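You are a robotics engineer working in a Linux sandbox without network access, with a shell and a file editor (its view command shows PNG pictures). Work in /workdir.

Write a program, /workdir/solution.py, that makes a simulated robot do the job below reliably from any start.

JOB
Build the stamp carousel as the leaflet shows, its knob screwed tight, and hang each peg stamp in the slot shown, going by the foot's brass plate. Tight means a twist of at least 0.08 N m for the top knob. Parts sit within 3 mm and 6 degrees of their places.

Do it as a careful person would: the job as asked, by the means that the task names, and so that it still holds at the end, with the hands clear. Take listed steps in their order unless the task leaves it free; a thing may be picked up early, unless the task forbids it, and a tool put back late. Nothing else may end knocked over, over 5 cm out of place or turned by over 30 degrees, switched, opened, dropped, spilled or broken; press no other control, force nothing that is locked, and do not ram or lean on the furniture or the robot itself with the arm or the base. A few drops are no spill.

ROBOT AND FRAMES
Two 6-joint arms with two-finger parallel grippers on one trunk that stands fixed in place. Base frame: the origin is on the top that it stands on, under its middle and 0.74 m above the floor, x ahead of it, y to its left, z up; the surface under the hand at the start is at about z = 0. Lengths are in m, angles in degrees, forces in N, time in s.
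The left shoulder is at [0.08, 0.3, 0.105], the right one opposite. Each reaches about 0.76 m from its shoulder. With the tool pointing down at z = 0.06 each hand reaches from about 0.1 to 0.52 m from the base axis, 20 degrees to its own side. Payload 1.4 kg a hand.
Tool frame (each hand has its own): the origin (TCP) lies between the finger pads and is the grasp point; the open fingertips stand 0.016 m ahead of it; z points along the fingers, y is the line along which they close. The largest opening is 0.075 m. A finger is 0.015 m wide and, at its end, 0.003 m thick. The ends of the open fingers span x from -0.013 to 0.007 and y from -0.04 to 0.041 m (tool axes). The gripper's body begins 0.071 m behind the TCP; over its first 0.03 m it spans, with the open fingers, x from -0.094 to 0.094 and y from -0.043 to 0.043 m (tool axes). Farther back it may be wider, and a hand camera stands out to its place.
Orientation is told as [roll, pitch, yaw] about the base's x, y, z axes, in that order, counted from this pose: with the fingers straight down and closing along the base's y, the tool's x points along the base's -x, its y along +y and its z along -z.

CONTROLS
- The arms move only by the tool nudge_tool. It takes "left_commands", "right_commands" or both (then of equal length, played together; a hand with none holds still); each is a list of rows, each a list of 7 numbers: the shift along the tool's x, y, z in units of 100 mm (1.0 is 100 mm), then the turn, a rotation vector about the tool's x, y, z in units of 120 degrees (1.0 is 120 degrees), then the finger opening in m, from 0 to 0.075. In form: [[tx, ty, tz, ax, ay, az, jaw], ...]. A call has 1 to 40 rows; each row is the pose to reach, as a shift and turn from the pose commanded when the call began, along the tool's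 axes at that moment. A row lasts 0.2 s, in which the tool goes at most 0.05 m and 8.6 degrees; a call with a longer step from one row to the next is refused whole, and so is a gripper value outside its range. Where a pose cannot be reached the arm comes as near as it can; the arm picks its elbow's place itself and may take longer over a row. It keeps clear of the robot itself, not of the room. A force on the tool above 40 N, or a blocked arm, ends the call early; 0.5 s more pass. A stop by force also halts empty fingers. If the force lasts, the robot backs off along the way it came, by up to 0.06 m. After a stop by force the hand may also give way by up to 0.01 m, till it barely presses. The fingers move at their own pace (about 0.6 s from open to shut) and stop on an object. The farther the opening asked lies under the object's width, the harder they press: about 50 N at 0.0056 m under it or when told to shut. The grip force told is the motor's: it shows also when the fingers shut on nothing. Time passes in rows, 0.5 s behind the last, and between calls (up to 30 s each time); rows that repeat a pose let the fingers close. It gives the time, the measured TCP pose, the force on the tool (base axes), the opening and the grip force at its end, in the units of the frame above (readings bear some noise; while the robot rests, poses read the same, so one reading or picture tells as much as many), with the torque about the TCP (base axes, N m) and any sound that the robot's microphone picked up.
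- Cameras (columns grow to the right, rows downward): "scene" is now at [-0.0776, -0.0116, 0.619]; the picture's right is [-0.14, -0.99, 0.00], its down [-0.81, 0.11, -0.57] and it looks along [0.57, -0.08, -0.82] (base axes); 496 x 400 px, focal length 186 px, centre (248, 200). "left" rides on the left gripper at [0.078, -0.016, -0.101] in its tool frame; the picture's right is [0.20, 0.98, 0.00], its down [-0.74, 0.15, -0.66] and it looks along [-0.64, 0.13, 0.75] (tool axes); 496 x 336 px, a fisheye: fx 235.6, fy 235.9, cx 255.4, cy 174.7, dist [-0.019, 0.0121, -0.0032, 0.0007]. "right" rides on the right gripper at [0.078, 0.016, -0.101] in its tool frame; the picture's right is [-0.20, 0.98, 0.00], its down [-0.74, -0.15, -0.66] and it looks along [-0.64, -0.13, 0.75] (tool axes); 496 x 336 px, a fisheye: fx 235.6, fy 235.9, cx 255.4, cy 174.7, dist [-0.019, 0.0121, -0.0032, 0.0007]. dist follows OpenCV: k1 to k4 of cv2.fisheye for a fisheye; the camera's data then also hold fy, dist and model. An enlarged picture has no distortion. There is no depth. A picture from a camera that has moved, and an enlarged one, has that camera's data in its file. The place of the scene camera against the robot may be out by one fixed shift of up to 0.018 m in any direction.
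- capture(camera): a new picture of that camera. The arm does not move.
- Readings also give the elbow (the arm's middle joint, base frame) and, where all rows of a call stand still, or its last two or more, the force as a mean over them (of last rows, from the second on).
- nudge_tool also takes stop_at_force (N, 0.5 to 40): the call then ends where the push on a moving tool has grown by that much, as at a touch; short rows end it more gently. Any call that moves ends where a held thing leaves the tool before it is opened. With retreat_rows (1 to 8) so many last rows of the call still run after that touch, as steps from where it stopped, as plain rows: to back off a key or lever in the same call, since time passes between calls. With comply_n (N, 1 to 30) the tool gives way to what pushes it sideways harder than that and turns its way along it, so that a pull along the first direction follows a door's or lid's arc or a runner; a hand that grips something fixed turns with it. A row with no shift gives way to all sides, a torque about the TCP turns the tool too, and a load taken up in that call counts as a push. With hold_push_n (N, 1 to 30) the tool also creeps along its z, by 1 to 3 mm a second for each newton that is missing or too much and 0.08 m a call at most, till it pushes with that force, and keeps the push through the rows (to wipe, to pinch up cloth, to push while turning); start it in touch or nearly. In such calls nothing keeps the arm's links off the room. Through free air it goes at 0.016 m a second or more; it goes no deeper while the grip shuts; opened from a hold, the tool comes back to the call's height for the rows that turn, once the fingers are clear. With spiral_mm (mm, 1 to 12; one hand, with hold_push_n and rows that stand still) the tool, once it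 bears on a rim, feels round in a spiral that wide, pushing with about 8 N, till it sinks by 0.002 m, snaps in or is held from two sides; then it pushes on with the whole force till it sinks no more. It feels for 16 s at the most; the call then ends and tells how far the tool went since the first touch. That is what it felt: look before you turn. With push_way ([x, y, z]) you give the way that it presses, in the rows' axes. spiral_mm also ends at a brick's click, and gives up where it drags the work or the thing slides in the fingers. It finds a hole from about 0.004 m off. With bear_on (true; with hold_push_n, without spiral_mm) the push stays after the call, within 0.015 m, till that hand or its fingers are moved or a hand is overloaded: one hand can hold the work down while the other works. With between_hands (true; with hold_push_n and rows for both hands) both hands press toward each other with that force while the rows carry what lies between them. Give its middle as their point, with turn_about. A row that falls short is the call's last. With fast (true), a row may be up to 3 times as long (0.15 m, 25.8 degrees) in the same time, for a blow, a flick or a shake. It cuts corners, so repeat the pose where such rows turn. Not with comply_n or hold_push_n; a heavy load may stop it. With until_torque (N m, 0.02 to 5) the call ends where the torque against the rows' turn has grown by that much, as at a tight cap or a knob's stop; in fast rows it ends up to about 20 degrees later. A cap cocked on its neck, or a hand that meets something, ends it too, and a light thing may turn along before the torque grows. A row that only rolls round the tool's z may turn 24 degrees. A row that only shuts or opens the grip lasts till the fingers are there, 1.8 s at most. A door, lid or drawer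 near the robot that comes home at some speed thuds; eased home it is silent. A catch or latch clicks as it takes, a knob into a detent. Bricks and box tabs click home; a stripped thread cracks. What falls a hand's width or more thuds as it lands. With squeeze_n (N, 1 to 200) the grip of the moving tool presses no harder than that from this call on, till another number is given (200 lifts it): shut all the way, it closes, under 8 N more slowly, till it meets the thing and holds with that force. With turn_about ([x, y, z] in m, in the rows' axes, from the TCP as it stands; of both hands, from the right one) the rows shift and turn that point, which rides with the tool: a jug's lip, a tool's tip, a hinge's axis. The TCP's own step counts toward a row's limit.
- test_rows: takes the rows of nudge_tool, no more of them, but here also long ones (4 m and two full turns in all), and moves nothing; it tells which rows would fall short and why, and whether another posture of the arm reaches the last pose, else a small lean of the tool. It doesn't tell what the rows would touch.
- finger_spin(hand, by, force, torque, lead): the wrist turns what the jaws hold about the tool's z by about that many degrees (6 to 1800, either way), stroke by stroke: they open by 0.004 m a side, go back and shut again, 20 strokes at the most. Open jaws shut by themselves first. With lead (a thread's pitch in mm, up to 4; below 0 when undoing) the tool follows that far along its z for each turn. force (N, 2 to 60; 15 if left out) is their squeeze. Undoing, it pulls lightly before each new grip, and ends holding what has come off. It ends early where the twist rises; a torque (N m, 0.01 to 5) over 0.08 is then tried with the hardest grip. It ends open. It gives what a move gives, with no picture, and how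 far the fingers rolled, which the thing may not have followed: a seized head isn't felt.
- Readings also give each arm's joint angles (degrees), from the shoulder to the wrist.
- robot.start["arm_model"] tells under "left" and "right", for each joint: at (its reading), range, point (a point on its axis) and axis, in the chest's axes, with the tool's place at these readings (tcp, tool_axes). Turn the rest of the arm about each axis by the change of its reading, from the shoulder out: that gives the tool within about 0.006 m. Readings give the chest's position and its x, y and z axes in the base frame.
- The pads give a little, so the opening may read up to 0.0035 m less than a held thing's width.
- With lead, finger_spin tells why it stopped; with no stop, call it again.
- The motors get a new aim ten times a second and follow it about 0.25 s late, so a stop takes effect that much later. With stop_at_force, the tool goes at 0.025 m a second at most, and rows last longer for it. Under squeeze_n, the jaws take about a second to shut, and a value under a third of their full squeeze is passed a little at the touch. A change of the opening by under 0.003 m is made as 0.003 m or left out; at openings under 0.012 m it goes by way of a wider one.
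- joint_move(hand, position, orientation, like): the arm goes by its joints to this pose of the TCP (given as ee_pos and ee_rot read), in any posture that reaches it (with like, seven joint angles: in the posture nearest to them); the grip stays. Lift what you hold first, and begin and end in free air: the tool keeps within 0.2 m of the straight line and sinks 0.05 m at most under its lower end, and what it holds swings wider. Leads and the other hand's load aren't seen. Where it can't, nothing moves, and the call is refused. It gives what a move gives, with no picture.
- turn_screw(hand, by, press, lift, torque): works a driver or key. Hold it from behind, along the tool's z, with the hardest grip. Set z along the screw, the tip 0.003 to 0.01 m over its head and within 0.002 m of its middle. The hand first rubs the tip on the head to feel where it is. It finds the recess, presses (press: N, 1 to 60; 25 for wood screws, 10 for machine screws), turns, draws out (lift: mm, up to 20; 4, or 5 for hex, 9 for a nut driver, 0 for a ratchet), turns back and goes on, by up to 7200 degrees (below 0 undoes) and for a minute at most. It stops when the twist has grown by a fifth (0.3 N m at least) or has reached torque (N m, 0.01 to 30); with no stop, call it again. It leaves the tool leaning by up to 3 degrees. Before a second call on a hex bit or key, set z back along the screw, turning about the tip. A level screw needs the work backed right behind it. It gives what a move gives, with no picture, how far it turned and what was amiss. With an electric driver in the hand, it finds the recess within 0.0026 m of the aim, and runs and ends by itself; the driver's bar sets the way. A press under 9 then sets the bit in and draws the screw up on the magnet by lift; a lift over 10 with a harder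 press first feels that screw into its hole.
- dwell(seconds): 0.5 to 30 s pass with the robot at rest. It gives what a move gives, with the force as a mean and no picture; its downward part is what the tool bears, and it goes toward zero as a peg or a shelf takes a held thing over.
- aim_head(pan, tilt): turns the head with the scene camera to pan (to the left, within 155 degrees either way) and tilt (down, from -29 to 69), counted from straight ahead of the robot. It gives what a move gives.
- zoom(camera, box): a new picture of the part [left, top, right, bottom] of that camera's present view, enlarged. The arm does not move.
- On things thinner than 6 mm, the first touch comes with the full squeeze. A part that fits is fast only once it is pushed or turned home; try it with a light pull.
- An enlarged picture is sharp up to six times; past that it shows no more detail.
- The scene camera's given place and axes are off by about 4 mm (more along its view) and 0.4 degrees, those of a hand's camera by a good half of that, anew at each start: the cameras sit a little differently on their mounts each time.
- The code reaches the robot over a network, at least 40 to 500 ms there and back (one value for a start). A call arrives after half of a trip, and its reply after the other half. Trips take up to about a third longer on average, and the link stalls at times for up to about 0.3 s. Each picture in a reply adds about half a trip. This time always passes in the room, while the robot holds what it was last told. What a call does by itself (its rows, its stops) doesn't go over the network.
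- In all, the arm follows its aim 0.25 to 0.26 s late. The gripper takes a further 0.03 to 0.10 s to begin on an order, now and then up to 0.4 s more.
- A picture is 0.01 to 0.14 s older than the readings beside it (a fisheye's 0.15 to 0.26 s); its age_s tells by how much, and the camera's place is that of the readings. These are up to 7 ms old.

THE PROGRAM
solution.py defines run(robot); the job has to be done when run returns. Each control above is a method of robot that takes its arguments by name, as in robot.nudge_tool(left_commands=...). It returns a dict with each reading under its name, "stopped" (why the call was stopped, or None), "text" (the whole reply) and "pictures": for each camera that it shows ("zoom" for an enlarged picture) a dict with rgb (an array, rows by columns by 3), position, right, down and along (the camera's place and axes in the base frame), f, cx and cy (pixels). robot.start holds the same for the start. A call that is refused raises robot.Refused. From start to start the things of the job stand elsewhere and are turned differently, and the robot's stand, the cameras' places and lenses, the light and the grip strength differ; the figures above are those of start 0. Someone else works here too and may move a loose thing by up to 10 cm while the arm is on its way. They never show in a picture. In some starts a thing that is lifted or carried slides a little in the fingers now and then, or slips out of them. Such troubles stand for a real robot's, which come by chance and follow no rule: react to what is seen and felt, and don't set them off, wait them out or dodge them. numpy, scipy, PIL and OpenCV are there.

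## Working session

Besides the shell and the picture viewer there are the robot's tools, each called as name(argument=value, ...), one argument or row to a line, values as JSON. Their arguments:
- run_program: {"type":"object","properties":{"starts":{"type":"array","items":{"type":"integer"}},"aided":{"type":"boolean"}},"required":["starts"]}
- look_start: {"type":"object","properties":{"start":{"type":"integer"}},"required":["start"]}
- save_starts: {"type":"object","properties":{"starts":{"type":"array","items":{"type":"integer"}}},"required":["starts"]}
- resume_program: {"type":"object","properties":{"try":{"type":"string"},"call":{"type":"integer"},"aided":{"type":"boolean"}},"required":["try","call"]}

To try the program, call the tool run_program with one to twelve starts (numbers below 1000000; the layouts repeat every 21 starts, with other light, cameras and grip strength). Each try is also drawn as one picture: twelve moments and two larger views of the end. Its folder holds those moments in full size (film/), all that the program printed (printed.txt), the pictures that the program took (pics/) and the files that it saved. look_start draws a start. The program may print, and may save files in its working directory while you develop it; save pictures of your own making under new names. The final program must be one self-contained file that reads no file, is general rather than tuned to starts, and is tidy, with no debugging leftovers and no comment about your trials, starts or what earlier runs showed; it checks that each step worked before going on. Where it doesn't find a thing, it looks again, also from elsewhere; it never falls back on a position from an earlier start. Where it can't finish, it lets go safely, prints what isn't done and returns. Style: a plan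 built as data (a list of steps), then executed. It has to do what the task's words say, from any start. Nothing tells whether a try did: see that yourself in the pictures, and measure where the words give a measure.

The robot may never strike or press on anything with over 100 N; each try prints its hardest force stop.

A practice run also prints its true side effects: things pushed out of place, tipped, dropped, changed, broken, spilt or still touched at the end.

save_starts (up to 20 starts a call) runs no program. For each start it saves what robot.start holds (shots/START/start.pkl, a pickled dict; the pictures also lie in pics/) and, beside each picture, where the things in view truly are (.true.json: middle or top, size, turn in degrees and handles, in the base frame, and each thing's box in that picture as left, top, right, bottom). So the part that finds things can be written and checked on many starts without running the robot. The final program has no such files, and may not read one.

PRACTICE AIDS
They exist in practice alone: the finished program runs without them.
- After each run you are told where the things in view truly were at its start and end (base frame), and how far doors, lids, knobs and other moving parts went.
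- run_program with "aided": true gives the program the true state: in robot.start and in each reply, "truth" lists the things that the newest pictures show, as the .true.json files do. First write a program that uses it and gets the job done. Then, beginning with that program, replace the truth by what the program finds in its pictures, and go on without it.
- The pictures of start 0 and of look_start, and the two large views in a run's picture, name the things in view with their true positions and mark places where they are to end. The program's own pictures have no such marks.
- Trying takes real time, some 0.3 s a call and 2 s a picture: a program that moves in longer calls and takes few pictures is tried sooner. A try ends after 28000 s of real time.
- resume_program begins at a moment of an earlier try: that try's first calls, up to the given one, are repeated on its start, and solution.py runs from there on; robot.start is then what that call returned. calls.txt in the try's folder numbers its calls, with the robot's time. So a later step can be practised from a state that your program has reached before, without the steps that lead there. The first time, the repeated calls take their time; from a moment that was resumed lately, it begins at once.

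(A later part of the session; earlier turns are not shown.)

```bash
cd /workdir && cat src/n_plan.py; cat dev.py; cat ov.sh lg.sh
```

```text
# ---------------------------------------------------------------- the plan

# The ways of fitting a part: its kind of seat, the skill that fits it, and the skill that finishes and confirms it.
THREADING = SpindleSeat, Worker.thread, Worker.confirm_threaded
HANGING = SlotSeat, Worker.hang, Worker.confirm_hung
SCREWING = StudSeat, Worker.start_knob, Worker.tighten


class Job:
    """Any one of these parts is to go to a seat."""

    def __init__(self, name, choices, way, *place):
        self.name, self.choices, self.place = name, choices, place
        self.seat_kind, self.fit, self.finish = way
        self.part, self.looks, self.misses, self.done = None, 0, 0, False

    def seat(self, world, part):
        return self.seat_kind(world, part, *self.place)


def make_plan():
    """The leaflet's steps in their order. The jobs within one step may go in any order."""
    collars, sleeves = ('collar1', 'collar2'), ('sleeve1', 'sleeve2')
    return [
        [Job('the lower collar', collars, THREADING, 12 * MM)],
        [Job('the lower sleeve', sleeves, THREADING, 20 * MM)],
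        [Job('the large wheel', ['lwheel'], THREADING, 56 * MM)],
        [Job(f'the large {colour} stamp', [colour], HANGING, 'lwheel', slot) for slot, colour in enumerate(LARGE)],
        [Job('the upper sleeve', sleeves, THREADING, 74 * MM)],
        [Job('the small wheel', ['swheel'], THREADING, 110 * MM)],
        [Job(f'the small {colour} stamp', [colour], HANGING, 'swheel', slot) for slot, colour in enumerate(SMALL)],
        [Job('the upper collar', collars, THREADING, 128 * MM)],
        [Job('the knob', ['knob'], SCREWING, 136 * MM)],
    ]


class Builder(Worker):
    """Carries out the plan."""
    ATTEMPTS = 8

    def part_for(self, job):
        """The job's part: the one on its seat or in a hand, else the one on the table that is nearest to the foot."""
        if job.part and job.part.mounted and job.part.known:
            return job.part
        parts = [part for part in map(self.world.parts.get, job.choices) if part.known and not part.mounted]
        if not parts or not self.world.foot.known:
            raise Trouble('a part is not found')
        return min(parts, key=lambda part: (not part.held, self.from_foot(part)))

    def from_foot(self, part):
        return norm(self.world.pose(part).p - self.world.pose(self.world.foot).p)

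    def in_order(self, jobs):
        """The jobs that are not done, one by one: next is that whose part is nearest to the foot, of those whose seat is free."""
        def rank(job):
            try:
                part = self.part_for(job)
            except Trouble:
                return 2, 0
            return bool(job.seat(self.world, part).blockers()), self.from_foot(part)

        waiting = [job for job in jobs if not job.done]
        while waiting:
            yield waiting.pop(waiting.index(min(waiting, key=rank)))

    def spare_seats(self, part):
        """Places on the table for a part, each with its arm. It stays the way up that it is; a lying one is laid across."""
        world, pose = self.world, self.world.pose(part)
        slope = -pose.axis @ part.parent.pose.axis if part.held else pose.axis[2]
        rest = Pose() if slope > 0.7 else on_its_side(part) if slope > -0.75 else on_its_head(part)
        for arm in [part.parent] if part.held else sorted(self.arms, key=lambda arm: norm(arm.shoulder - pose.p)):
            for place in spare_places(world, part, arm):
                for across in vec(80, -80)[:1 + (abs(rest.axis[2]) < 0.5)] * DEG:
                    yield arm, TableSeat(Space(world, [part]), Pose(place, rot_z(azimuth(place - arm.shoulder) + across)) @ rest)

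    def set_aside(self, part):
        """Moves a part, or puts a held one down, to a roomy place."""
        for arm, seat in list(self.spare_seats(part)):
            if not part.held:
                pick = choose_pick(self.world, part, seat, [arm])
                if not pick:
                    continue
                self.take(part, pick)
            choice = choose_turn(seat, [self.grip_on(part)])
            if choice:
                return self.put_down(part, seat, *choice)
        raise Trouble(f'there is no way to set {part.name} aside')

    def empty_hands(self, but=None):
        for part in filter(None, map(self.load, self.arms)):
            if part is not but:
                self.set_aside(part)

    def make_room(self, plan):
        """Goes through the plan in thought, and sets aside the parts that the growing carousel would shut in."""
        world, shut_in = self.world, []
        self.empty_hands()
        with world.supposing():
            for job in (job for step in plan for job in self.in_order(step)):
                part = self.part_for(job)
                seat = job.seat(world, part)
                if world.parts['lwheel'].mounted and self.from_foot(part) < 0.18:
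                    pick = choose_pick(world, part, seat, self.arms)
                    if not pick or pick.crowding > 8:
                        shut_in.append(part)
                world.put(part, seat.parent, seat.home, np.zeros(6))
        for part in shut_in:
            self.set_aside(part)

    def pick_for(self, job, part):
        world, seat = self.world, job.seat(self.world, part)
        return choose_pick(world, part, seat if upright(world.pose(part)) else OtherHand(world, part, seat), self.arms)

    def fetch(self, job, part):
        """Frees the job's seat and takes its part."""
        world = self.world
        while job.seat(world, part).blockers():
            self.set_aside(job.seat(world, part).blockers()[0])
        if part.name == 'lwheel' or part.last_place is not None and not part.keyed:
            self.examine(part)
        pick = self.pick_for(job, part)
        if not pick:
            self.set_aside(part)
            raise Trouble(f'{part.name} was hard to reach')
        self.take(part, pick)

    def mount(self, job, part):
        """Brings the job's part to its seat. Returns the arm that did it."""
        if part.held and job.misses >= 2:
            self.set_aside(part)
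            part.last_place = self.world.pose(part).p
        if not part.held:
            job.misses = 0
            self.fetch(job, part)
        seat = job.seat(self.world, part)
        ready = not seat.blockers() and (self.grip_on(part).from_above or self.pass_over(part, seat))
        choice = ready and choose_turn(seat, [self.grip_on(part)])
        if not choice:
            self.set_aside(part)
            raise Trouble(f'{part.name} needs another grip')
        job.part, job.looks, job.misses = part, 0, job.misses + 1
        job.fit(self, part, seat, *choice)
        return choice[0].arm

    def revisit(self, job, part):
        """Brings a hand over a part that is on its seat. Returns that arm."""
        seat = job.seat(self.world, part)
        grip, turn = self.grip_at(part, seat)
        self.hover(grip.arm, grip.tool(seat.over, turn), grip.ajar)
        return grip.arm

    def attempt(self, job):
        """Fits the job's part and makes sure of it. A part that went home by feel, and that two looks do not refute, counts."""
        world, part = self.world, self.part_for(job)
        self.empty_hands(but=part)
        arm = self.revisit(job, part) if part.mounted else self.mount(job, part)
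        seat = job.seat(world, part)
        seen, job.looks = job.finish(self, part, seat, arm), job.looks + 1
        if seen is False:
            if not part.keyed:
                self.seek_fallen(part)
            raise Trouble(f'{part.name} is not seen on its seat')
        if seen is None and job.looks < 2:
            raise Trouble(f'{part.name} needs a second look')
        job.done = True

    def seek_fallen(self, part):
        """Looks on the table for a part that was not seen on its seat. If it is not there, the seat has to be looked at again."""
        place = part.parent, self.world.local(part), HUNG, part.pivot
        self.world.lose(part)
        try:
            self.recover()
        finally:
            if not part.known:
                self.world.put(part, *place)

    def recover(self):
        """Brings the hands into free air and looks for missing parts."""
        for arm in self.arms:
            self.back_out(arm)
        if self.world.unknown():
            self.survey()

    def persist(self, name, action, *arguments):
        """Tries an action till it works or the attempts are used up, shunning the poses at which it went wrong."""
        self.steady = set()
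        for arm in self.arms:
            arm.target, arm.mishaps = None, []
        for attempt in range(self.ATTEMPTS):
            try:
                if attempt:
                    self.recover()
                return action(*arguments)
            except Trouble as trouble:
                print(f'{name}: {trouble}')
                for arm in self.arms:
                    arm.target, arm.mishaps = None, arm.mishaps + [arm.target] * bool(arm.target)

    def inspect(self, jobs):
        """Looks at the carousel from the head, and reopens the jobs whose stamps seem to have left their seats."""
        world = self.world
        self.park_both()
        seen = world.measure(world.zoom('scene', world.pose(world.foot)(SPINDLE_TOP / 2 * UP), 0.22))
        for job in jobs:
            if job.done and job.seat_kind is SlotSeat and (seen.get(job.part.name) is False or self.off_seat(job.part, job.seat(world, job.part)) > 2.5 * MM):
                job.done = False

    def complete(self, jobs):
        """Works through the jobs, inspects them and mends what is amiss. Tells whether all are done."""
        for job in self.in_order(jobs):
            self.persist(job.name, self.attempt, job)
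        if len(jobs) > 1:
            self.persist('the inspection', self.inspect, jobs)
            for job in self.in_order(jobs):
                self.persist(job.name, self.attempt, job)
        return all(job.done for job in jobs)

    def wind_up(self):
        self.recover()
        self.empty_hands()
        self.park_both()

    def build(self, plan):
        jobs = [job for step in plan for job in step]
        self.persist('finding the parts', self.get_ready)
        self.persist('making room', self.make_room, plan)
        for step in plan + [jobs]:
            if not self.complete(step):
                break
        self.persist('clearing the hands', self.wind_up)
        undone = [job.name for job in jobs if not job.done]
        print('Not done: ' + ', '.join(undone) if undone else 'The carousel is built.')


def run(robot):
    Builder(World(robot)).build(make_plan())

# ======== dev helpers
import pickle, time, os, traceback
class Logged:
    def __init__(s, robot):
        s.robot=robot; s.start=robot.start; s.Refused=robot.Refused; s.log=[]; s.n=0
    def __getattr__(s, name):
        f=getattr(s.robot,name)
        def g(**kw):
            t=time.time(); s.n+=1
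            r=f(**kw)
            k={a:b for a,b in r.items() if a not in('pictures',)}
            k['pictures']={c:{a:b for a,b in p.items() if a!='rgb'} for c,p in r.get('pictures',{}).items()}
            s.log.append((name,kw,k,time.time()-t))
            return r
        return g
    def save(s): pickle.dump(s.log,open('log.pkl','wb'))
OFFLINE=os.path.basename(os.getcwd())=='workdir'; SNAP=True
_LOG=open('/dev/null' if OFFLINE else 'dev.txt','w')
def note(*a): print(*a,file=_LOG,flush=True)
np.set_printoptions(precision=1,suppress=True,linewidth=200)
_U=np.repeat([1e3,57.3],3)
def _overlay(w,s):
    view=s.view; im=(255*(view.rgb[:,:,::-1]/255.)**0.7).astype('u1'); x=w.belief.x
    for o in outlines(view,w.camera(s.camera,view,x)[0],{k:b[:2] for k,b in w.bodies(s.camera,x).items()}):
        if o.piece.material=='robot' or o.piece.kind=='rim': continue
        for p in o.uv[o.free]: cv2.circle(im,tuple(np.round(p*8).astype(int)),5,(0,255,0),-1,cv2.LINE_AA,3)
    return im
_measure=World.measure
def _m(w,s,*a,**k):
    if k.get('aligned') or OFFLINE: return _measure(w,s,*a,**k)
    os.makedirs('m',exist_ok=True); n=w.robot.n
    if SNAP: st=state_of(w); st['P']=st['P']; st['camera']=s.camera; st['names']=a[0] if a else None; pickle.dump(st,open(f'm/{n:04d}.pkl','wb'))
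    before=w.frames(w.belief.x); v=_measure(w,s,*a,**k); after=w.frames(w.belief.x)
    cv2.imwrite(f'm/{n:04d}.jpg',_overlay(w,s))
    t=f'{n} see {s.camera} {"zoom" if s.view.dist is None else "full"} n={sum(x.found for x in w.tallies.values()):.0f} low='+','.join(f'{k}:{x.share:.2f}/{x.count:.0f}'+'!'*(v.get(k)==False) for k,x in w.tallies.items() if x.share<0.65 and x.count>6)
    for a in w.arms.values():
        if a.name==s.camera: t+=f' dtool={before[a][0].twist_to(after[a][0])*_U}'
    for p in w.parts.values():
        if p.known and isinstance(p.parent,Arm):
            L=w.local(p); F=w.pose(w.foot).inverse()@w.pose(p); sp=w.tallies.get(p.name,Tally()); sp=sp.share,sp.count
            t+=f' held {p.name} {sp[0]:.2f}/{sp[1]:.0f} off={w.belief.x[w.belief.at[p.name]]*_U} onfoot={F.p*1e3} lean={F.axis[:2]*57.3}'+(f' yaw={azimuth(F.R[:,0])/DEG:.1f}' if p.keyed else '')
    note(t); return v
World.measure=_m
_play=Mover.play
def _r(m,arm,aims,**k):
    def log(stopped):
        r=[e for e in m.world.robot.log[-2:] if e[0]=='nudge_tool'][-1][2]
        note(f"{m.world.robot.n} move {arm.name} {len(aims)} t={r['clock']} at={arm.pose.p*1e3} miss={arm.reading.twist_to(aims[-1])*_U} w={arm.opening*1e3:.1f} F={r[arm.name+'_wrist_force']} T={r[arm.name+'_torque']}",r['stopped'] or '',r.get('sound') or r.get('sounds') or [l for l in r['text'].split('\n') if 'sound' in l or 'hear' in l] or '')
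    try: r=_play(m,arm,aims,**k)
    except Trouble: log(None); raise
    log(r); return r
Mover.play=_r
_print=print
def print(*a,**k):
    if 'file' not in k and not OFFLINE: note('PRINT',*a)
    _print(*a,**k)
_take=Worker.take
def _t(k,part,pick):
    note('=====',part.name,pick.grip.arm.name,'tilt %.0f spin %.0f cost %.1f/%.1f'%(pick.grip.tilt/DEG,pick.spin/DEG,pick.cost,pick.crowding),'at',k.world.pose(part).p*1e3,'out',pick.way_out*1e3); return _take(k,part,pick)
Worker.take=_t
_find=Finder.find; _best=Finder.best
def _b(f,part,rests):
    r=_best(f,part,rests); f.scores[part.name]=max(f.scores.get(part.name,0),r[0]); return r
def _f(f,parts):
    parts=list(parts); f.scores={}; _find(f,parts); w=f.world
    note('find',f.sighting.camera,' '.join(f"{p.name}:{f.scores[p.name]:.2f}"+(f'@{w.pose(p).p*1e3}{w.pose(p).axis}' if p.known and p.last_place is not None else '') for p in parts))
Finder.find=_f; Finder.best=_b
_do=Builder.persist
def _d(k,name,action,*args):
    t=time.time(); c=time.process_time(); n=k.world.robot.n; _do(k,name,action,*args); w=k.world
    job=args[0] if args and isinstance(args[0],Job) else None
    use='calls %d real %.0f cpu %.0f'%(w.robot.n-n,time.time()-t,time.process_time()-c)
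    if job and job.done:
        L=w.local(job.part); home=job.seat(w,job.part).home; v=Pose(job.part.pivot*UP); d=(home@v).inverse()@L@v
        W=w.parts['swheel' if w.parts['swheel'].mounted else 'lwheel']
        note('DONE',job.name,'off',d.p*1e3,rotvec(d.R)/DEG,'wheel',rotvec(w.local(W).R)/DEG if W.mounted else '',use)
    else: note('FAILED' if job else 'END',name,use)
    checkpoint(k,name)
Builder.persist=_d
_glide=Mover.glide
PLAN=make_plan()
def _pp(p): return p.p,p.R
def state_of(w,worker=None):
    return dict(x=w.belief.x.copy(),P=w.belief.P.astype('f8' if worker else 'f4'),white=w.white,fence=w.fence,n=w.robot.n,
        views={k:dict(v.__dict__,rgb=None,stated=(v.stated.p,v.stated.R)) for k,v in w.full_view.items()},
        parts={k:(p.parent.name if p.parent else None,(p.rest.p,p.rest.R) if p.rest is not None else None) for k,p in w.parts.items()},
        extra={k:{a:b for a,b in p.__dict__.items() if isinstance(b,(bool,int,float,str)) or a=='last_place'} for k,p in w.parts.items()},
        readings={k:(a.reading.p,a.reading.R,a.joints,a.opening) for k,a in w.arms.items()},
        commands={k:(_pp(a.command),a.droop.copy(),[_pp(p) for p in a.way_back]) for k,a in w.arms.items()},
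        jobs={j.name:j.part.name for s in PLAN for j in s if j.part},done={j.name:j.done for s in PLAN for j in s},
        arms={k:(a.lag,a.base_angle,a.mount.p,a.mount.R,a.jaw) for k,a in w.arms.items()})
def set_state(w,st,wk=None):
    w.belief.x,w.belief.P,w.white,w.fence=st['x'].copy(),st['P'].astype(float),st['white'],st['fence']
    for k,d in st['views'].items(): v=View.__new__(View); v.__dict__=dict(d,stated=Pose(*d['stated'])); w.full_view[k]=v
    for k,(par,rest) in st['parts'].items():
        p=w.parts[k]; p.parent=w.arms.get(par) or w.parts.get(par); p.rest=rest and Pose(*rest); p.__dict__.update(st.get('extra',{}).get(k,{}))
    for k,(lag,b,p,R,j) in st['arms'].items():
        a=w.arms[k]; a.lag,a.base_angle,a.mount,a.jaw=lag,b,Pose(p,R),j
        if 'readings' in st: r=st['readings'][k]; a.reading,a.joints,a.opening=Pose(r[0],r[1]),r[2],r[3]
        a.mishaps=[]; a.held_width=a.opening
        if 'commands' in st: c=st['commands'][k]; a.command,a.droop,a.way_back=Pose(*c[0]),c[1].copy(),[Pose(*p) for p in c[2]]
    for s in PLAN:
        for j in s: j.part=w.parts.get(st.get('jobs',{}).get(j.name)); j.done=st.get('done',{}).get(j.name,bool(j.part and j.part.mounted)); j.looks=0
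def checkpoint(worker,label):
    w=worker.world; w.call('dwell',seconds=0.5)
    pickle.dump(state_of(w,worker),open(f'ck{w.robot.n}.pkl','wb')); note('CHECKPOINT',w.robot.n,label); w.robot.save()
def restore(robot,run,n):
    st=pickle.load(open(f'/workdir/runs/{run}/ck{n}.pkl','rb')); first=robot.start
    robot.start=pickle.load(open(f'/workdir/runs/{run}/start.pkl','rb')); pickle.dump(robot.start,open('start.pkl','wb'))
    open('first.txt','w').write(str(n)); w=World(robot); robot.n=n; wk=Builder(w); set_state(w,st,wk)
    return wk
def begin(robot):
    pickle.dump(dict(robot.start),open('start.pkl','wb')); return Builder(World(robot))
START=int(os.getcwd().split('start')[-1]) if 'start' in os.path.basename(os.getcwd()) else -1
def tb(): return 'CRASH '+'\n'.join(l[:150] for l in traceback.format_exc().split('\n') if not set(l.strip())<=set('~^'))
def run(robot):
    robot=Logged(robot)
    try: begin(robot).build(PLAN)
    except Exception: note(tb()); _print('CRASH')
    finally: robot.save()
def go_on(k):
    jobs=[j for s in PLAN for j in s]
    for step in PLAN+[jobs]:
        if not all(j.done for j in step) or step is jobs:
            if not k.complete(step): break
    k.persist('clearing the hands',k.wind_up); print([j.name for j in jobs if not j.done])
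#!/bin/bash
# ov.sh run-prefix: overview of troubles
for d in runs/$1_start*; do echo "== $d $(grep -c DONE $d/dev.txt) done, $(tail -n 400 $d/dev.txt | grep -o '^[0-9]* ' | tail -1) calls"; grep 'FAILED\|PRINT\|^find.*@\|CRASH\|Error' $d/dev.txt | grep -v 'is built' | cut -c1-${2:-170}; done
#!/bin/bash
# lg.sh run from to
awk -v a=$2 -v b=$3 '/^[0-9]+ /{n=$1} n>=a && n<=b' runs/$1/dev.txt | sed 's/ T=\[[^]]*\]//; s/  */ /g; s/\[ /[/g' | cut -c1-${4:-210}
```

```bash
cd /workdir && ./ov.sh 025 200 | head -150
```

```text
== runs/025_start10 19 done, 588  calls
== runs/025_start11 16 done, 543  calls
find right red:0.70@[212.5 204.    0. ][0. 0. 1.]
PRINT the large red stamp: red not found in its place
find left red:0.95@[216.1 208.8   0. ][0. 0. 1.]
PRINT the large yellow stamp: yellow has slipped out of the fingers
find scene yellow:0.91@[480.9  51.1  15.5][ 1.   0.2 -0.1]
find left yellow:0.89@[479.9  51.1  15.5][ 1.   0.2 -0.1]
PRINT the large yellow stamp: yellow has slipped out of the fingers
find scene yellow:0.99@[ 212.5 -219.3   15.5][ 0.2  1.  -0.1]
find right yellow:0.88@[ 212.2 -219.3   15.5][ 0.2  1.  -0.1]
PRINT the small grey stamp: grey is not in the fingers
PRINT the small grey stamp: a part is not found
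find scene grey:0.98@[ 175.8 -282.4    0. ][0. 0. 1.]
PRINT the small grey stamp: grey is not under the hand
find scene grey:0.98@[ 175.8 -282.4    0. ][0. 0. 1.]
PRINT the small grey stamp: there is no clear way
PRINT the small grey stamp: there is no clear way
PRINT the small grey stamp: there is no clear way
PRINT the small grey stamp: there is no clear way
PRINT the small grey stamp: there is no clear way
FAILED the small grey stamp calls 57 real 122 cpu 48
PRINT the inspection: there is no clear way
PRINT the inspection: there is no clear way
PRINT the inspection: there is no clear way
PRINT the inspection: there is no clear way
PRINT the inspection: there is no clear way
PRINT the inspection: there is no clear way
PRINT the inspection: there is no clear way
PRINT the inspection: there is no clear way
PRINT the small grey stamp: there is no clear way
PRINT the small grey stamp: there is no clear way
PRINT the small grey stamp: there is no clear way
PRINT the small grey stamp: there is no clear way
PRINT the small grey stamp: there is no clear way
PRINT the small grey stamp: there is no clear way
PRINT the small grey stamp: there is no clear way
PRINT the small grey stamp: there is no clear way
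FAILED the small grey stamp calls 0 real 0 cpu 0
PRINT clearing the hands: there is no clear way
PRINT clearing the hands: there is no clear way
PRINT clearing the hands: there is no clear way
PRINT clearing the hands: there is no clear way
PRINT clearing the hands: there is no clear way
PRINT clearing the hands: there is no clear way
PRINT clearing the hands: there is no clear way
PRINT clearing the hands: there is no clear way
PRINT Not done: the small grey stamp, the upper collar, the knob
== runs/025_start12 19 done, 569  calls
== runs/025_start13 18 done, 632  calls
PRINT the large purple stamp: purple not found in its place
find scene purple:0.96@[228.7 280.5  15.5][-0.6  0.8 -0.1]
find left purple:0.84@[229.  280.3  15.5][-0.6  0.8 -0.1]
PRINT the large yellow stamp: yellow is not in the fingers
find scene yellow:1.00@[146.4 239.3   0. ][0. 0. 1.]
find left yellow:0.90@[146.3 239.5   0. ][0. 0. 1.]
PRINT the small brown stamp: brown is not in the fingers
find scene brown:0.99@[ 260.7 -267.8    0. ][0. 0. 1.]
find right brown:1.00@[ 260.5 -268.2    0. ][0. 0. 1.]
PRINT the knob: knob is not under the hand
PRINT the knob: knob is not under the hand
PRINT the knob: knob is not under the hand
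PRINT the knob: knob is not under the hand
PRINT the knob: knob is not in the fingers
PRINT the knob: knob is not under the hand
PRINT the knob: knob is not under the hand
PRINT the knob: knob is not under the hand
FAILED the knob calls 81 real 163 cpu 15
PRINT Not done: the knob
== runs/025_start14 19 done, 590  calls
== runs/025_start15 19 done, 579  calls
== runs/025_start16 19 done, 610  calls
PRINT the large blue stamp: blue is not seen on its seat
== runs/025_start17 10 done, 499  calls
PRINT the large wheel: lwheel has slipped out of the fingers
find scene lwheel:1.00@[ 431.5 -175.9    0. ][0. 0. 1.]
PRINT the large teal stamp: teal not found in its place
find scene teal:1.00@[193.6 223.    0. ][0. 0. 1.]
find left teal:0.97@[193.5 223.1   0. ][0. 0. 1.]
PRINT the large yellow stamp: yellow is not in the fingers
find scene yellow:1.00@[158. 284.   0.][0. 0. 1.]
PRINT the large yellow stamp: yellow is not under the hand
find scene yellow:1.00@[158.  284.1   0. ][0. 0. 1.]
PRINT the large yellow stamp: yellow is not under the hand
find scene yellow:1.00@[158.  284.1   0. ][0. 0. 1.]
PRINT the large yellow stamp: yellow is not under the hand
find scene yellow:1.00@[158.  284.1   0. ][0. 0. 1.]
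PRINT the large yellow stamp: yellow is not under the hand
find scene yellow:1.00@[158.  284.1   0. ][0. 0. 1.]
PRINT the large yellow stamp: yellow is not under the hand
find scene yellow:1.00@[158.  284.1   0. ][0. 0. 1.]
find left yellow:0.71@[157.8 284.2   0. ][0. 0. 1.]
PRINT the large yellow stamp: yellow is not under the hand
find scene yellow:0.82@[158.  284.3   0. ][0. 0. 1.]
find left yellow:0.90@[158.2 284.4   0. ][0. 0. 1.]
PRINT the large yellow stamp: stopped in row 1 (left hand): the arm was blocked (arm near the robot's body); the commanded pose is now the measured one
FAILED the large yellow stamp calls 89 real 115 cpu 21
PRINT the inspection: stopped in row 1 (left hand): the arm was blocked (arm near the robot's body); the commanded pose is now the measured one
PRINT the inspection: stopped in row 1 (left hand): the arm was blocked (arm near the robot's body); the commanded pose is now the measured one
PRINT the inspection: stopped in row 1 (left hand): the arm was blocked (arm near the robot's body); the commanded pose is now the measured one
PRINT the inspection: stopped in row 1 (left hand): the arm was blocked (arm near the robot's body); the commanded pose is now the measured one
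PRINT the inspection: stopped in row 1 (left hand): the arm was blocked (arm near the robot's body); the commanded pose is now the measured one
PRINT the inspection: stopped in row 1 (left hand): the arm was blocked (arm near the robot's body); the commanded pose is now the measured one
PRINT the inspection: stopped in row 1 (left hand): the arm was blocked (arm near the robot's body); the commanded pose is now the measured one
PRINT the inspection: stopped in row 1 (left hand): the arm was blocked (arm near the robot's body); the commanded pose is now the measured one
PRINT the large yellow stamp: stopped in row 2 (left hand): the arm was blocked (arm near the robot's body); the commanded pose is now the measured one
PRINT the large yellow stamp: yellow not found in its place
PRINT the large yellow stamp: a part is not found
find scene yellow:0.99@[157.9 284.1   0. ][0. 0. 1.]
PRINT the large yellow stamp: yellow is not under the hand
find scene yellow:0.98@[157.9 284.    0. ][0. 0. 1.]
PRINT the large yellow stamp: yellow is not under the hand
find scene yellow:0.99@[157.9 284.    0. ][0. 0. 1.]
PRINT the large yellow stamp: yellow is not under the hand
find scene yellow:0.98@[157.9 284.    0. ][0. 0. 1.]
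PRINT the large yellow stamp: yellow is not under the hand
find scene yellow:0.99@[157.9 284.    0. ][0. 0. 1.]
PRINT the large yellow stamp: yellow is not under the hand
FAILED the large yellow stamp calls 82 real 127 cpu 38
find scene yellow:0.99@[157.9 284.    0. ][0. 0. 1.]
PRINT Not done: the large yellow stamp, the upper sleeve, the small wheel, the small white stamp, the small black stamp, the small grey stamp, the small brown stamp, the upper collar, the knob
== runs/025_start18 19 done, 585  calls
find left swheel:0.99@[172.6 -21.7   0. ][0. 0. 1.]
PRINT the small wheel: swheel not found in its place
find right swheel:1.00@[184.7  11.9   0. ][0. 0. 1.]
PRINT the small wheel: swheel not found in its place
== runs/025_start19 10 done, 499  calls
PRINT the large wheel: lwheel has slipped out of the fingers
find scene lwheel:1.00@[ 430.9 -194.5    0. ][0. 0. 1.]
find left purple:0.97@[245.3 186.4   0. ][0. 0. 1.]
PRINT the large purple stamp: purple not found in its place
find left purple:0.92@[245.2 186.9   0. ][0. 0. 1.]
PRINT the large yellow stamp: yellow is not in the fingers
find scene yellow:0.99@[145.  272.2   0. ][0. 0. 1.]
find right yellow:0.84@[145.  272.8   0. ][0. 0. 1.]
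PRINT the large yellow stamp: yellow is not under the hand
find scene yellow:0.99@[144.9 272.1   0. ][0. 0. 1.] collar1:0.17
find left collar1:0.68@[516.6 272.    0. ][0. 0. 1.]
PRINT the large yellow stamp: there is no clear way
find right yellow:0.91@[144.6 272.6   0. ][0. 0. 1.]
PRINT the large yellow stamp: yellow is not in the fingers
find left yellow:0.89@[148.4 274.    0. ][0. 0. 1.]
find left yellow:0.82@[144.7 272.4   0. ][0. 0. 1.]
PRINT the large yellow stamp: yellow is not in the fingers
find left yellow:1.00@[145.9 273.4   0. ][0. 0. 1.]
find right yellow:0.85@[145.  273.1   0. ][0. 0. 1.]
PRINT the large yellow stamp: yellow is not in the fingers
find left yellow:1.00@[146.5 273.6   0. ][0. 0. 1.]
PRINT the large yellow stamp: there is no clear way
find left yellow:0.89@[146.  272.9   0. ][0. 0. 1.]
```

```bash
cd /workdir && grep -n "=====\|PRINT\|DONE" runs/025_start17/dev.txt | cut -c1-160 | head -60; cat lib.py
```

```text
41:===== collar2 left tilt 28 spin 340 cost 6.5/0.0 at [474.2 144.    0. ] out [0. 0. 0.]
63:DONE the lower collar off [-0.2 -0.3  0.3] [-0.  -0.4  0. ] wheel  calls 21 real 39 cpu 1
65:===== sleeve1 left tilt 28 spin 340 cost 3.9/0.0 at [380.6 156.2   0. ] out [0. 0. 0.]
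89:DONE the lower sleeve off [0.2 0.2 0.2] [-0.4 -0.4  0. ] wheel  calls 23 real 36 cpu 1
95:===== lwheel right tilt 34 spin 320 cost 1.4/0.1 at [ 425.8 -178.4    0. ] out [0. 0. 0.]
104:PRINT the large wheel: lwheel has slipped out of the fingers
113:===== lwheel right tilt 34 spin 10 cost 1.7/0.0 at [ 431.5 -176.     0. ] out [0. 0. 0.]
142:DONE the large wheel off [ 0.2 -0.2 -0.1] [-0.1  0.1  0.1] wheel [-0.1  0.1  0.1] calls 53 real 83 cpu 4
144:===== blue left tilt 30 spin 280 cost 5.6/0.5 at [303.5 130.1   0. ] out [0. 0. 0.]
166:DONE the large blue stamp off [-0.   0.5  0.1] [0.1 0.2 0. ] wheel [ 1.9 -0.6 -0.2] calls 21 real 38 cpu 2
168:===== green left tilt 30 spin 320 cost 5.2/0.0 at [212.9  54.8   0. ] out [0. 0. 0.]
190:DONE the large green stamp off [-1.1  0.5 -0. ] [-0.  -0.1  0. ] wheel [ 1.  -2.  -0.2] calls 21 real 38 cpu 2
192:===== teal left tilt 22 spin 320 cost 5.2/0.0 at [243.1 146.9   0. ] out [0. 0. 0.]
196:PRINT the large teal stamp: teal not found in its place
203:===== teal left tilt 22 spin 0 cost 5.3/0.1 at [193.5 223.1   0. ] out [0. 0. 0.]
224:DONE the large teal stamp off [-0.9 -0.2 -0.1] [ 0.  -0.3 -0. ] wheel [ 1.  -2.1 -0.7] calls 32 real 59 cpu 7
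226:===== red right tilt 22 spin 70 cost 4.3/0.0 at [161.2  62.7   0. ] out [0. 0. 0.]
247:DONE the large red stamp off [-0.3  0.7 -0. ] [-0.  0. -0.] wheel [ 0.4 -1.4  0.7] calls 20 real 40 cpu 2
249:===== pink left tilt 22 spin 340 cost 4.3/0.0 at [269.5 199.3   0. ] out [0. 0. 0.]
275:DONE the large pink stamp off [-0.1 -0.7  0.1] [-0.   0.1 -0. ] wheel [ 0.1 -0.4  0. ] calls 25 real 43 cpu 2
277:===== purple left tilt 22 spin 300 cost 4.3/0.0 at [167.2 121.8   0. ] out [0. 0. 0.]
298:DONE the large purple stamp off [-0.  -0.1  0.1] [ 0.1  0.4 -0. ] wheel [ 1.7 -0.1 -0.5] calls 20 real 35 cpu 2
300:===== orange left tilt 22 spin 350 cost 4.7/0.0 at [406.2 240.2   0. ] out [0. 0. 0.]
324:DONE the large orange stamp off [-0.8  0.4 -0. ] [-0.7  0.7 -0. ] wheel [0.2 0.4 0.3] calls 23 real 46 cpu 2
326:===== yellow left tilt 14 spin 320 cost 15.1/1.3 at [158.1 283.7   0. ] out [0. 0. 0.]
336:PRINT the large yellow stamp: yellow is not in the fingers
345:PRINT the large yellow stamp: yellow is not under the hand
352:PRINT the large yellow stamp: yellow is not under the hand
359:PRINT the large yellow stamp: yellow is not under the hand
366:PRINT the large yellow stamp: yellow is not under the hand
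373:PRINT the large yellow stamp: yellow is not under the hand
380:===== yellow left tilt 14 spin 280 cost 17.6/2.3 at [157.8 284.2   0. ] out [0. 0. 0.]
385:PRINT the large yellow stamp: yellow is not under the hand
393:===== yellow left tilt 14 spin 350 cost 17.7/3.2 at [158.2 284.4   0. ] out [0. 0. 0.]
397:PRINT the large yellow stamp: stopped in row 1 (left hand): the arm was blocked (arm near the robot's body); the commanded pose is now the measured one
401:PRINT the inspection: stopped in row 1 (left hand): the arm was blocked (arm near the robot's body); the commanded pose is now the measured one
403:PRINT the inspection: stopped in row 1 (left hand): the arm was blocked (arm near the robot's body); the commanded pose is now the measured one
405:PRINT the inspection: stopped in row 1 (left hand): the arm was blocked (arm near the robot's body); the commanded pose is now the measured one
407:PRINT the inspection: stopped in row 1 (left hand): the arm was blocked (arm near the robot's body); the commanded pose is now the measured one
409:PRINT the inspection: stopped in row 1 (left hand): the arm was blocked (arm near the robot's body); the commanded pose is now the measured one
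411:PRINT the inspection: stopped in row 1 (left hand): the arm was blocked (arm near the robot's body); the commanded pose is now the measured one
413:PRINT the inspection: stopped in row 1 (left hand): the arm was blocked (arm near the robot's body); the commanded pose is now the measured one
415:PRINT the inspection: stopped in row 1 (left hand): the arm was blocked (arm near the robot's body); the commanded pose is now the measured one
419:PRINT the large yellow stamp: stopped in row 2 (left hand): the arm was blocked (arm near the robot's body); the commanded pose is now the measured one
423:PRINT the large yellow stamp: yellow not found in its place
459:PRINT the large yellow stamp: a part is not found
466:PRINT the large yellow stamp: yellow is not under the hand
473:PRINT the large yellow stamp: yellow is not under the hand
480:PRINT the large yellow stamp: yellow is not under the hand
487:PRINT the large yellow stamp: yellow is not under the hand
494:PRINT the large yellow stamp: yellow is not under the hand
503:PRINT Not done: the large yellow stamp, the upper sleeve, the small wheel, the small white stamp, the small black stamp, the small grey stamp, the small bro
import os; os.environ['OMP_NUM_THREADS']='1'; os.environ['OPENBLAS_NUM_THREADS']='1'
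import pickle,json,glob,sys,time
for f in sorted(glob.glob('/workdir/src/*.py')): exec(compile(open(f).read(),f,'exec'))
from mont import mont
exec(compile(open('/workdir/dev.py').read(),'dev.py','exec'))
np.set_printoptions(precision=2,suppress=True,linewidth=200)
U=np.repeat([1e3,57.3],3)
def truth(start):
    out={}
    for t in json.load(open(f'/workdir/shots/{start}/pics/000_scene.true.json'))['things']:
        n=t['name']; w=n.split()
        k='foot' if 'foot' in n else w[1] if 'collar' in n or 'sleeve' in n or 'stamp' in n else n[0]+'wheel'
        if k in('collar','sleeve'): k+='2' if k+'1' in out else '1'
        out[k]=Pose([t['centre'][0],t['centre'][1],0],rot_z((t['yaw']-90)*DEG))
    return out
class Replay:
    class Refused(Exception): pass
    def __init__(s,run):
        s.dir=f'/workdir/runs/{run}'; s.log=pickle.load(open(s.dir+'/log.pkl','rb')); s.n=0
        files=iter(sorted((f for f in glob.glob(s.dir+'/pics/*.png') if not os.path.basename(f).startswith('000_')),key=lambda f:int(os.path.basename(f).split('_')[0])))
        s.first=int(open(s.dir+'/dev.txt').read().split()[0])-1 if 0 else 0
        s.files={(n+1,c):next(files,None) for n,e in enumerate(s.log) for c in e[2]['pictures']}
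        f=s.dir+'/start.pkl'
        s.start=pickle.load(open(f if os.path.exists(f) else f'/workdir/shots/{run.split("start")[1]}/start.pkl','rb'))
    def reply(s,n):
        name,kw,r,_=s.log[n-1]; r=dict(r)
        r['pictures']={c:dict(p,rgb=cv2.imread(s.files[n,c])[:,:,::-1]) for c,p in r['pictures'].items()}
        return r
    def __getattr__(s,name):
        def g(**kw):
            s.n+=1; assert s.log[s.n-1][0]==name,(s.n,name,s.log[s.n-1][0]); return s.reply(s.n)
        return g
def overlay(w,s,scale=1,gamma=0.7,label=False):
    view=s.view; im=(255*(view.rgb[:,:,::-1]/255.)**gamma).astype('u1'); im=cv2.resize(im,None,fx=scale,fy=scale,interpolation=cv2.INTER_CUBIC)
    x=w.belief.x; seen=set()
    for o in outlines(view,w.camera(s.camera,view,x)[0],{k:b[:2] for k,b in w.bodies(s.camera,x).items()}):
        if o.piece.material=='robot' or o.piece.kind=='rim': continue
        for p in o.uv[o.free]: cv2.circle(im,tuple(np.round(((p+.5)*scale-.5)*8).astype(int)),6,(0,255,0),-1,cv2.LINE_AA,3)
        if label and o.name not in seen: cv2.putText(im,o.name,tuple((o.uv.max(0)*scale).astype(int)),0,0.5,(0,255,255),1); seen.add(o.name)
    return im

def snapshot(run,n,_c={}):
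    """World and sighting as they were just before the measure at call n."""
    if run not in _c: _c[run]=Replay(run)
    R=_c[run]; st=pickle.load(open(f'{R.dir}/m/{n:04d}.pkl','rb')); w=World(R); set_state(w,st)
    first=int(open(R.dir+'/first.txt').read()) if os.path.exists(R.dir+'/first.txt') else 0
    pic=list(R.reply(n-first)['pictures'].values())[0]
    return w,w.sighting(st['camera'],View(pic)),st['names']
def snaps(run): return sorted(int(os.path.basename(f)[:-4]) for f in glob.glob(f'/workdir/runs/{run}/m/*.pkl'))
def verdicts(w,s,names,scale=1,gamma=0.6):
    view=s.view; im=(255*(view.rgb[:,:,::-1]/255.)**gamma).astype('u1'); im=cv2.resize(im,None,fx=scale,fy=scale,interpolation=cv2.INTER_CUBIC)
    x=w.belief.x; cam,cs=w.camera(s.camera,view,x); B=w.bodies(s.camera,x); seen=outlines(view,cam,{k:b[:2] for k,b in B.items()})
    for name in names:
        ps=[o for o in seen if o.name==name and o.free.any()]
        if not ps: continue
        t=Trace(view,name,ps,cam,cs,*B[name][1:]); t.search(s.image,4); t.evidence(0*x,0)
        for p,f,a in zip(t.uv,t.support>0.15,t.alien): cv2.circle(im,tuple(np.round(((p+.5)*scale-.5)*8).astype(int)),9,(0,255,0) if f else (0,0,255) if a else (0,255,255),-1,cv2.LINE_AA,3)
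    return im
```

```bash
cd /workdir && sed -n '326,424p' runs/025_start17/dev.txt | sed 's/  */ /g; s/\[ /[/g' | cut -c1-230
```

```text
===== yellow left tilt 14 spin 320 cost 15.1/1.3 at [158.1 283.7 0. ] out [0. 0. 0.]
310 move left 23 t=529.6 at=[162. 281.7 97.4] miss=[0.4 -1.8 -3. -0.5 0.2 -0.3] w=34.8 F=[0.7, -0.5, 1.0] T=[0.06, -0.02, -0.03] 
311 see left full n=88 low= dtool=[1.2 -1.2 0.9 -0.4 -0.3 0.5]
312 move left 6 t=532.2 at=[161.2 279.1 69.1] miss=[1. 1.3 -0.7 0.1 0.4 0. ] w=34.8 F=[3.5, -1.4, 2.0] T=[0.22, 0.59, 0.08] 
313 see left zoom n=111 low= dtool=[0.6 -0.4 -0.6 -0.1 -0.3 -0. ]
314 move left 4 t=533.7 at=[161.8 278.8 68.2] miss=[0.6 1.4 -15.5 0.1 0.3 0.3] w=34.8 F=[2.7, -1.2, 2.5] T=[0.19, 0.56, 0.1] 
315 move left 5 t=535.5 at=[162.7 279.2 67.7] miss=[-0.2 1. -15. 0. 0.3 0.3] w=34.8 F=[-0.7, 0.1, 0.3] T=[-0.02, 0.01, -0.02] 
316 move left 5 t=537.3 at=[162.4 279.3 67.7] miss=[0.1 1. -15. 0. 0.2 0.4] w=34.8 F=[-0.2, -0.8, 1.7] T=[0.0, 0.01, 0.01] 
317 move left 5 t=539.1 at=[162.4 279.9 67.3] miss=[0.1 0.2 -14.5 0.1 0.1 -0. ] w=34.8 F=[-0.3, -0.6, 0.0] T=[0.02, -0.03, 0.0] 
318 move left 3 t=542.2 at=[158.9 282.9 69.8] miss=[3.4 -2.7 -16.4 -0.9 -1. 0.2] w=0.0 F=[9.1, -4.7, 8.5] T=[0.7, 1.55, 0.18] 
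PRINT the large yellow stamp: yellow is not in the fingers
319 move left 3 t=543.9 at=[158.8 282.8 69.7] miss=[3.5 -2.6 -16.3 -0.8 -1.2 0.1] w=9.9 F=[7.7, -5.0, 7.4] T=[0.65, 1.51, 0.2] 
320 move left 7 t=546.1 at=[161.6 281.3 106.2] miss=[0.6 -1. -13.5 -0.3 -0.1 -0. ] w=9.9 F=[-0.1, 0.8, -0.2] T=[0.0, -0.03, 0.01] 
321 move left 12 t=549.3 at=[218.1 359.7 262.7] miss=[1.4 0.7 -12.8 -0.1 -0.1 -0.3] w=9.9 F=[0.3, 0.6, -1.0] T=[-0.02, -0.03, 0.02] 
327 see scene zoom n=645 low=
find scene yellow:1.00@[158. 284. 0.][0. 0. 1.]
328 move left 9 t=556.6 at=[158.5 285.8 101.9] miss=[-0.6 -1.8 -0.8 0.1 0. 0.2] w=75.1 F=[0.4, 0.1, 0.4] T=[-0.01, 0.03, -0.03] 
329 see left full n=48 low=foot:0.14/10,lwheel:0.58/8,sleeve2:0.58/9 dtool=[1.1 -1.8 1.2 -0.6 -0.5 0.1]
find left yellow:0.53
PRINT the large yellow stamp: yellow is not under the hand
331 move left 8 t=560.5 at=[221.4 361.7 251.8] miss=[-2.1 -0.2 -2.8 0.1 -0.1 -0.2] w=75.1 F=[-0.7, -0.6, -0.5] T=[0.03, 0.0, -0.01] 
337 see scene zoom n=640 low=
find scene yellow:1.00@[158. 284.1 0. ][0. 0. 1.]
338 move left 9 t=567.7 at=[157.3 282.8 98. ] miss=[0.6 1.4 3. -0.1 -0.2 0.3] w=75.1 F=[0.0, -0.2, 0.2] T=[0.0, 0.05, 0.0] 
339 see left full n=80 low= dtool=[0.4 -1.8 1.4 -0.8 -0.7 0.1]
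find left yellow:0.54
PRINT the large yellow stamp: yellow is not under the hand
341 move left 9 t=571.9 at=[219.2 359.4 248.6] miss=[0.5 2.1 0.2 -0.1 -0.1 -0.1] w=75.1 F=[-0.2, -1.6, -1.5] T=[0.03, 0.0, 0.01] 
347 see scene zoom n=648 low=
find scene yellow:1.00@[158. 284.1 0. ][0. 0. 1.]
348 move left 9 t=579.3 at=[157.8 283.5 101.4] miss=[0.1 0.8 -0.4 0.5 -0.1 0.2] w=75.1 F=[-0.3, 0.1, 0.0] T=[-0.02, 0.0, 0.01] 
349 see left full n=92 low= dtool=[0.3 -1.7 1.3 -0.7 -0.7 0. ]
find left yellow:0.54
PRINT the large yellow stamp: yellow is not under the hand
351 move left 9 t=583.2 at=[218.7 364.1 249.9] miss=[1.2 -2.6 -1.1 -0.3 0.4 -0.3] w=75.1 F=[0.4, 0.0, 0.4] T=[0.0, -0.03, 0.02] 
357 see scene zoom n=644 low=
find scene yellow:1.00@[158. 284.1 0. ][0. 0. 1.]
358 move left 9 t=590.4 at=[156.3 283.2 101.8] miss=[1.6 0.9 -0.8 0.1 -0.1 0.4] w=75.1 F=[0.0, 0.9, 1.0] T=[-0.02, 0.01, 0.01] 
359 see left full n=87 low= dtool=[0.2 -1.5 1.3 -0.7 -0.7 0.1]
find left yellow:0.52
PRINT the large yellow stamp: yellow is not under the hand
361 move left 9 t=594.3 at=[223.8 363.9 250.2] miss=[-3.9 -2.6 -1.3 -0.1 -0.2 -0.3] w=75.1 F=[-0.1, -0.8, -0.9] T=[0.04, -0.03, -0.02] 
367 see scene zoom n=644 low=
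find scene yellow:1.00@[158. 284.1 0. ][0. 0. 1.]
368 move left 9 t=601.1 at=[162.6 288.2 108.8] miss=[-4.5 -4.1 -7.8 0.1 0.7 -3. ] w=75.1 F=[0.3, -1.3, 1.4] T=[0.02, 0.02, 0.01] 
369 see left full n=76 low=yellow:0.00/27!,brown:0.43/10 dtool=[0.5 -0.4 1.7 -0.4 -0.8 -0.1]
find left yellow:0.00
PRINT the large yellow stamp: yellow is not under the hand
371 move left 9 t=605.4 at=[215.6 362.4 252.9] miss=[4. -2. -4.4 0. 0.8 -0.6] w=75.1 F=[-0.5, -0.5, -1.0] T=[0.02, -0.01, 0.01] 
377 see scene zoom n=643 low=
find scene yellow:1.00@[158. 284.1 0. ][0. 0. 1.]
378 move left 9 t=612.7 at=[162.5 282.8 101.3] miss=[-4.5 1.3 -0.3 0.1 -0.1 -0.1] w=75.1 F=[0.6, -0.5, 1.4] T=[0.02, 0.01, 0.0] 
379 see left full n=92 low= dtool=[0.2 -1.7 1.2 -0.7 -0.6 0. ]
find left yellow:0.71@[157.8 284.2 0. ][0. 0. 1.]
===== yellow left tilt 14 spin 280 cost 17.6/2.3 at [157.8 284.2 0. ] out [0. 0. 0.]
381 move left 17 t=616.2 at=[156.9 281.5 96.2] miss=[4.1 -3.5 -3.5 14. 29.9 -75.4] w=51.0 F=[-0.8, 0.7, -1.7] T=[0.05, -0.02, 0.02] 
382 see left full n=122 low=yellow:0.12/28! dtool=[0.2 0.2 0.8 -0.3 -0.2 0.1]
383 move left 16 t=618.2 at=[157.1 281.7 97. ] miss=[4.1 -4.7 -28.1 14.1 29.5 -75.5] w=35.1 F=[0.2, 0.3, 0.0] T=[-0.03, 0.0, 0.03] 
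384 see left zoom n=0 low=yellow:0.00/129! dtool=[0. 0. 0. 0. 0. 0.]
PRINT the large yellow stamp: yellow is not under the hand
385 move left 33 t=621.6 at=[154.5 269.6 107. ] miss=[7.8 8.1 -14. 21.5 44.7 -116.2] w=35.1 F=[1.0, 0.0, -0.7] T=[-0.01, -0.01, -0.02] 
386 move left 25 t=622.6 at=[154.5 269.6 107. ] miss=[66.3 89.7 143.3 8.3 -5.7 -29.7] w=35.1 F=[-0.1, 0.7, -0.6] T=[-0.02, 0.01, 0.0] 
392 see scene zoom n=645 low=
find scene yellow:0.82@[158. 284.3 0. ][0. 0. 1.]
393 move left 7 t=629.7 at=[145.2 270.5 95.5] miss=[12.9 13.5 4.8 -5.4 -8.5 -4.4] w=75.1 F=[0.9, -1.6, 1.3] T=[0.01, -0.01, 0.0] 
394 see left full n=77 low= dtool=[0. -0.6 0.1 -0.2 -0.2 0.1]
find left yellow:0.90@[158.2 284.4 0. ][0. 0. 1.]
===== yellow left tilt 14 spin 350 cost 17.7/3.2 at [158.2 284.4 0. ] out [0. 0. 0.]
396 move left 9 t=634.1 at=[127.6 283.6 89.2] miss=[36.2 0. 3.5 -9.1 -1.3 -1.3] w=35.1 F=[-0.7, 0.5, -1.0] T=[0.03, -0.02, -0.02] 
397 see left full n=77 low=foot:0.51/15 dtool=[1.3 -0.4 0.9 -0.4 -0.3 0.4]
398 move left 8 t=635.8 at=[128.9 283.3 90.1] miss=[35. 0.2 -21.7 -8.9 -1.3 -1.7] w=35.1 F=[-0.2, 0.9, -0.9] T=[-0.01, 0.02, -0.03] stopped in row 1 (left hand): the arm was blocked (arm near the robot's body); the commanded pose 
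PRINT the large yellow stamp: stopped in row 1 (left hand): the arm was blocked (arm near the robot's body); the commanded pose is now the measured one
FAILED the large yellow stamp calls 89 real 115 cpu 21
CHECKPOINT 399 the large yellow stamp
400 move left 10 t=638.0 at=[129. 283.3 90. ] miss=[90.4 75.9 158.5 -7.3 -52. 13. ] w=35.1 F=[-0.6, 0.9, -0.1] T=[-0.01, -0.04, 0.0] stopped in row 1 (left hand): the arm was blocked (arm near the robot's body); the commanded pose
PRINT the inspection: stopped in row 1 (left hand): the arm was blocked (arm near the robot's body); the commanded pose is now the measured one
401 move left 10 t=638.9 at=[128.9 283.3 90. ] miss=[90.4 75.9 158.5 -7.4 -52. 13. ] w=35.1 F=[-0.3, -0.3, -0.8] T=[-0.01, -0.02, 0.01] stopped in row 1 (left hand): the arm was blocked (arm near the robot's body); the commanded p
PRINT the inspection: stopped in row 1 (left hand): the arm was blocked (arm near the robot's body); the commanded pose is now the measured one
402 move left 10 t=639.8 at=[128.9 283.3 90. ] miss=[90.5 75.8 158.6 -7.4 -52. 13. ] w=35.1 F=[-0.2, 0.0, -0.4] T=[-0.02, 0.01, -0.02] stopped in row 1 (left hand): the arm was blocked (arm near the robot's body); the commanded po
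PRINT the inspection: stopped in row 1 (left hand): the arm was blocked (arm near the robot's body); the commanded pose is now the measured one
403 move left 10 t=640.7 at=[128.8 283.4 89.9] miss=[90.5 75.8 158.6 -7.4 -52.1 13.1] w=35.1 F=[0.2, -0.4, 0.2] T=[0.0, 0.01, 0.03] stopped in row 1 (left hand): the arm was blocked (arm near the robot's body); the commanded pose 
PRINT the inspection: stopped in row 1 (left hand): the arm was blocked (arm near the robot's body); the commanded pose is now the measured one
404 move left 10 t=641.6 at=[128.8 283.3 89.9] miss=[90.6 75.9 158.6 -7.4 -52.1 13.1] w=35.1 F=[-1.0, 0.6, -0.7] T=[-0.02, 0.0, 0.01] stopped in row 1 (left hand): the arm was blocked (arm near the robot's body); the commanded pos
PRINT the inspection: stopped in row 1 (left hand): the arm was blocked (arm near the robot's body); the commanded pose is now the measured one
405 move left 10 t=642.5 at=[128.7 283.3 90. ] miss=[90.6 75.9 158.6 -7.4 -52.1 13.1] w=35.1 F=[0.6, -0.1, 0.3] T=[-0.03, -0.02, 0.0] stopped in row 1 (left hand): the arm was blocked (arm near the robot's body); the commanded pos
PRINT the inspection: stopped in row 1 (left hand): the arm was blocked (arm near the robot's body); the commanded pose is now the measured one
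406 move left 10 t=643.4 at=[128.7 283.3 89.9] miss=[90.7 75.9 158.6 -7.4 -52.1 13.1] w=35.1 F=[0.3, -0.1, 0.1] T=[0.0, -0.04, 0.05] stopped in row 1 (left hand): the arm was blocked (arm near the robot's body); the commanded pose
PRINT the inspection: stopped in row 1 (left hand): the arm was blocked (arm near the robot's body); the commanded pose is now the measured one
407 move left 10 t=644.3 at=[128.6 283.3 89.9] miss=[90.7 75.9 158.6 -7.4 -52.1 13.1] w=35.1 F=[-0.6, -0.2, 0.2] T=[0.0, -0.01, -0.03] stopped in row 1 (left hand): the arm was blocked (arm near the robot's body); the commanded po
PRINT the inspection: stopped in row 1 (left hand): the arm was blocked (arm near the robot's body); the commanded pose is now the measured one
END the inspection calls 8 real 5 cpu 0
CHECKPOINT 408 the inspection
409 move left 9 t=646.7 at=[128.7 283.3 89.7] miss=[28.6 1.2 9.9 -4.3 -39.3 24.1] w=75.1 F=[0.4, 0.5, 0.0] T=[0.0, -0.02, 0.0] stopped in row 2 (left hand): the arm was blocked (arm near the robot's body); the commanded pose is no
PRINT the large yellow stamp: stopped in row 2 (left hand): the arm was blocked (arm near the robot's body); the commanded pose is now the measured one
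410 move left 9 t=648.4 at=[122.8 293.4 91.5] miss=[34.7 -8.6 8.5 -3.5 -19.6 12.6] w=75.1 F=[0.0, -0.4, 1.3] T=[-0.02, -0.02, 0.01] 
411 see left full n=76 low=yellow:0.03/24! dtool=[0.4 -0.5 1.3 -0.4 -0.5 0. ]
find left yellow:0.00
PRINT the large yellow stamp: yellow not found in its place
412 move left 11 t=652.0 at=[123.1 293.1 92.6] miss=[96.8 66.1 156.6 -3.3 -31.8 1.6] w=75.1 F=[-0.3, -1.2, 0.0] T=[-0.01, -0.02, -0.03] 
```

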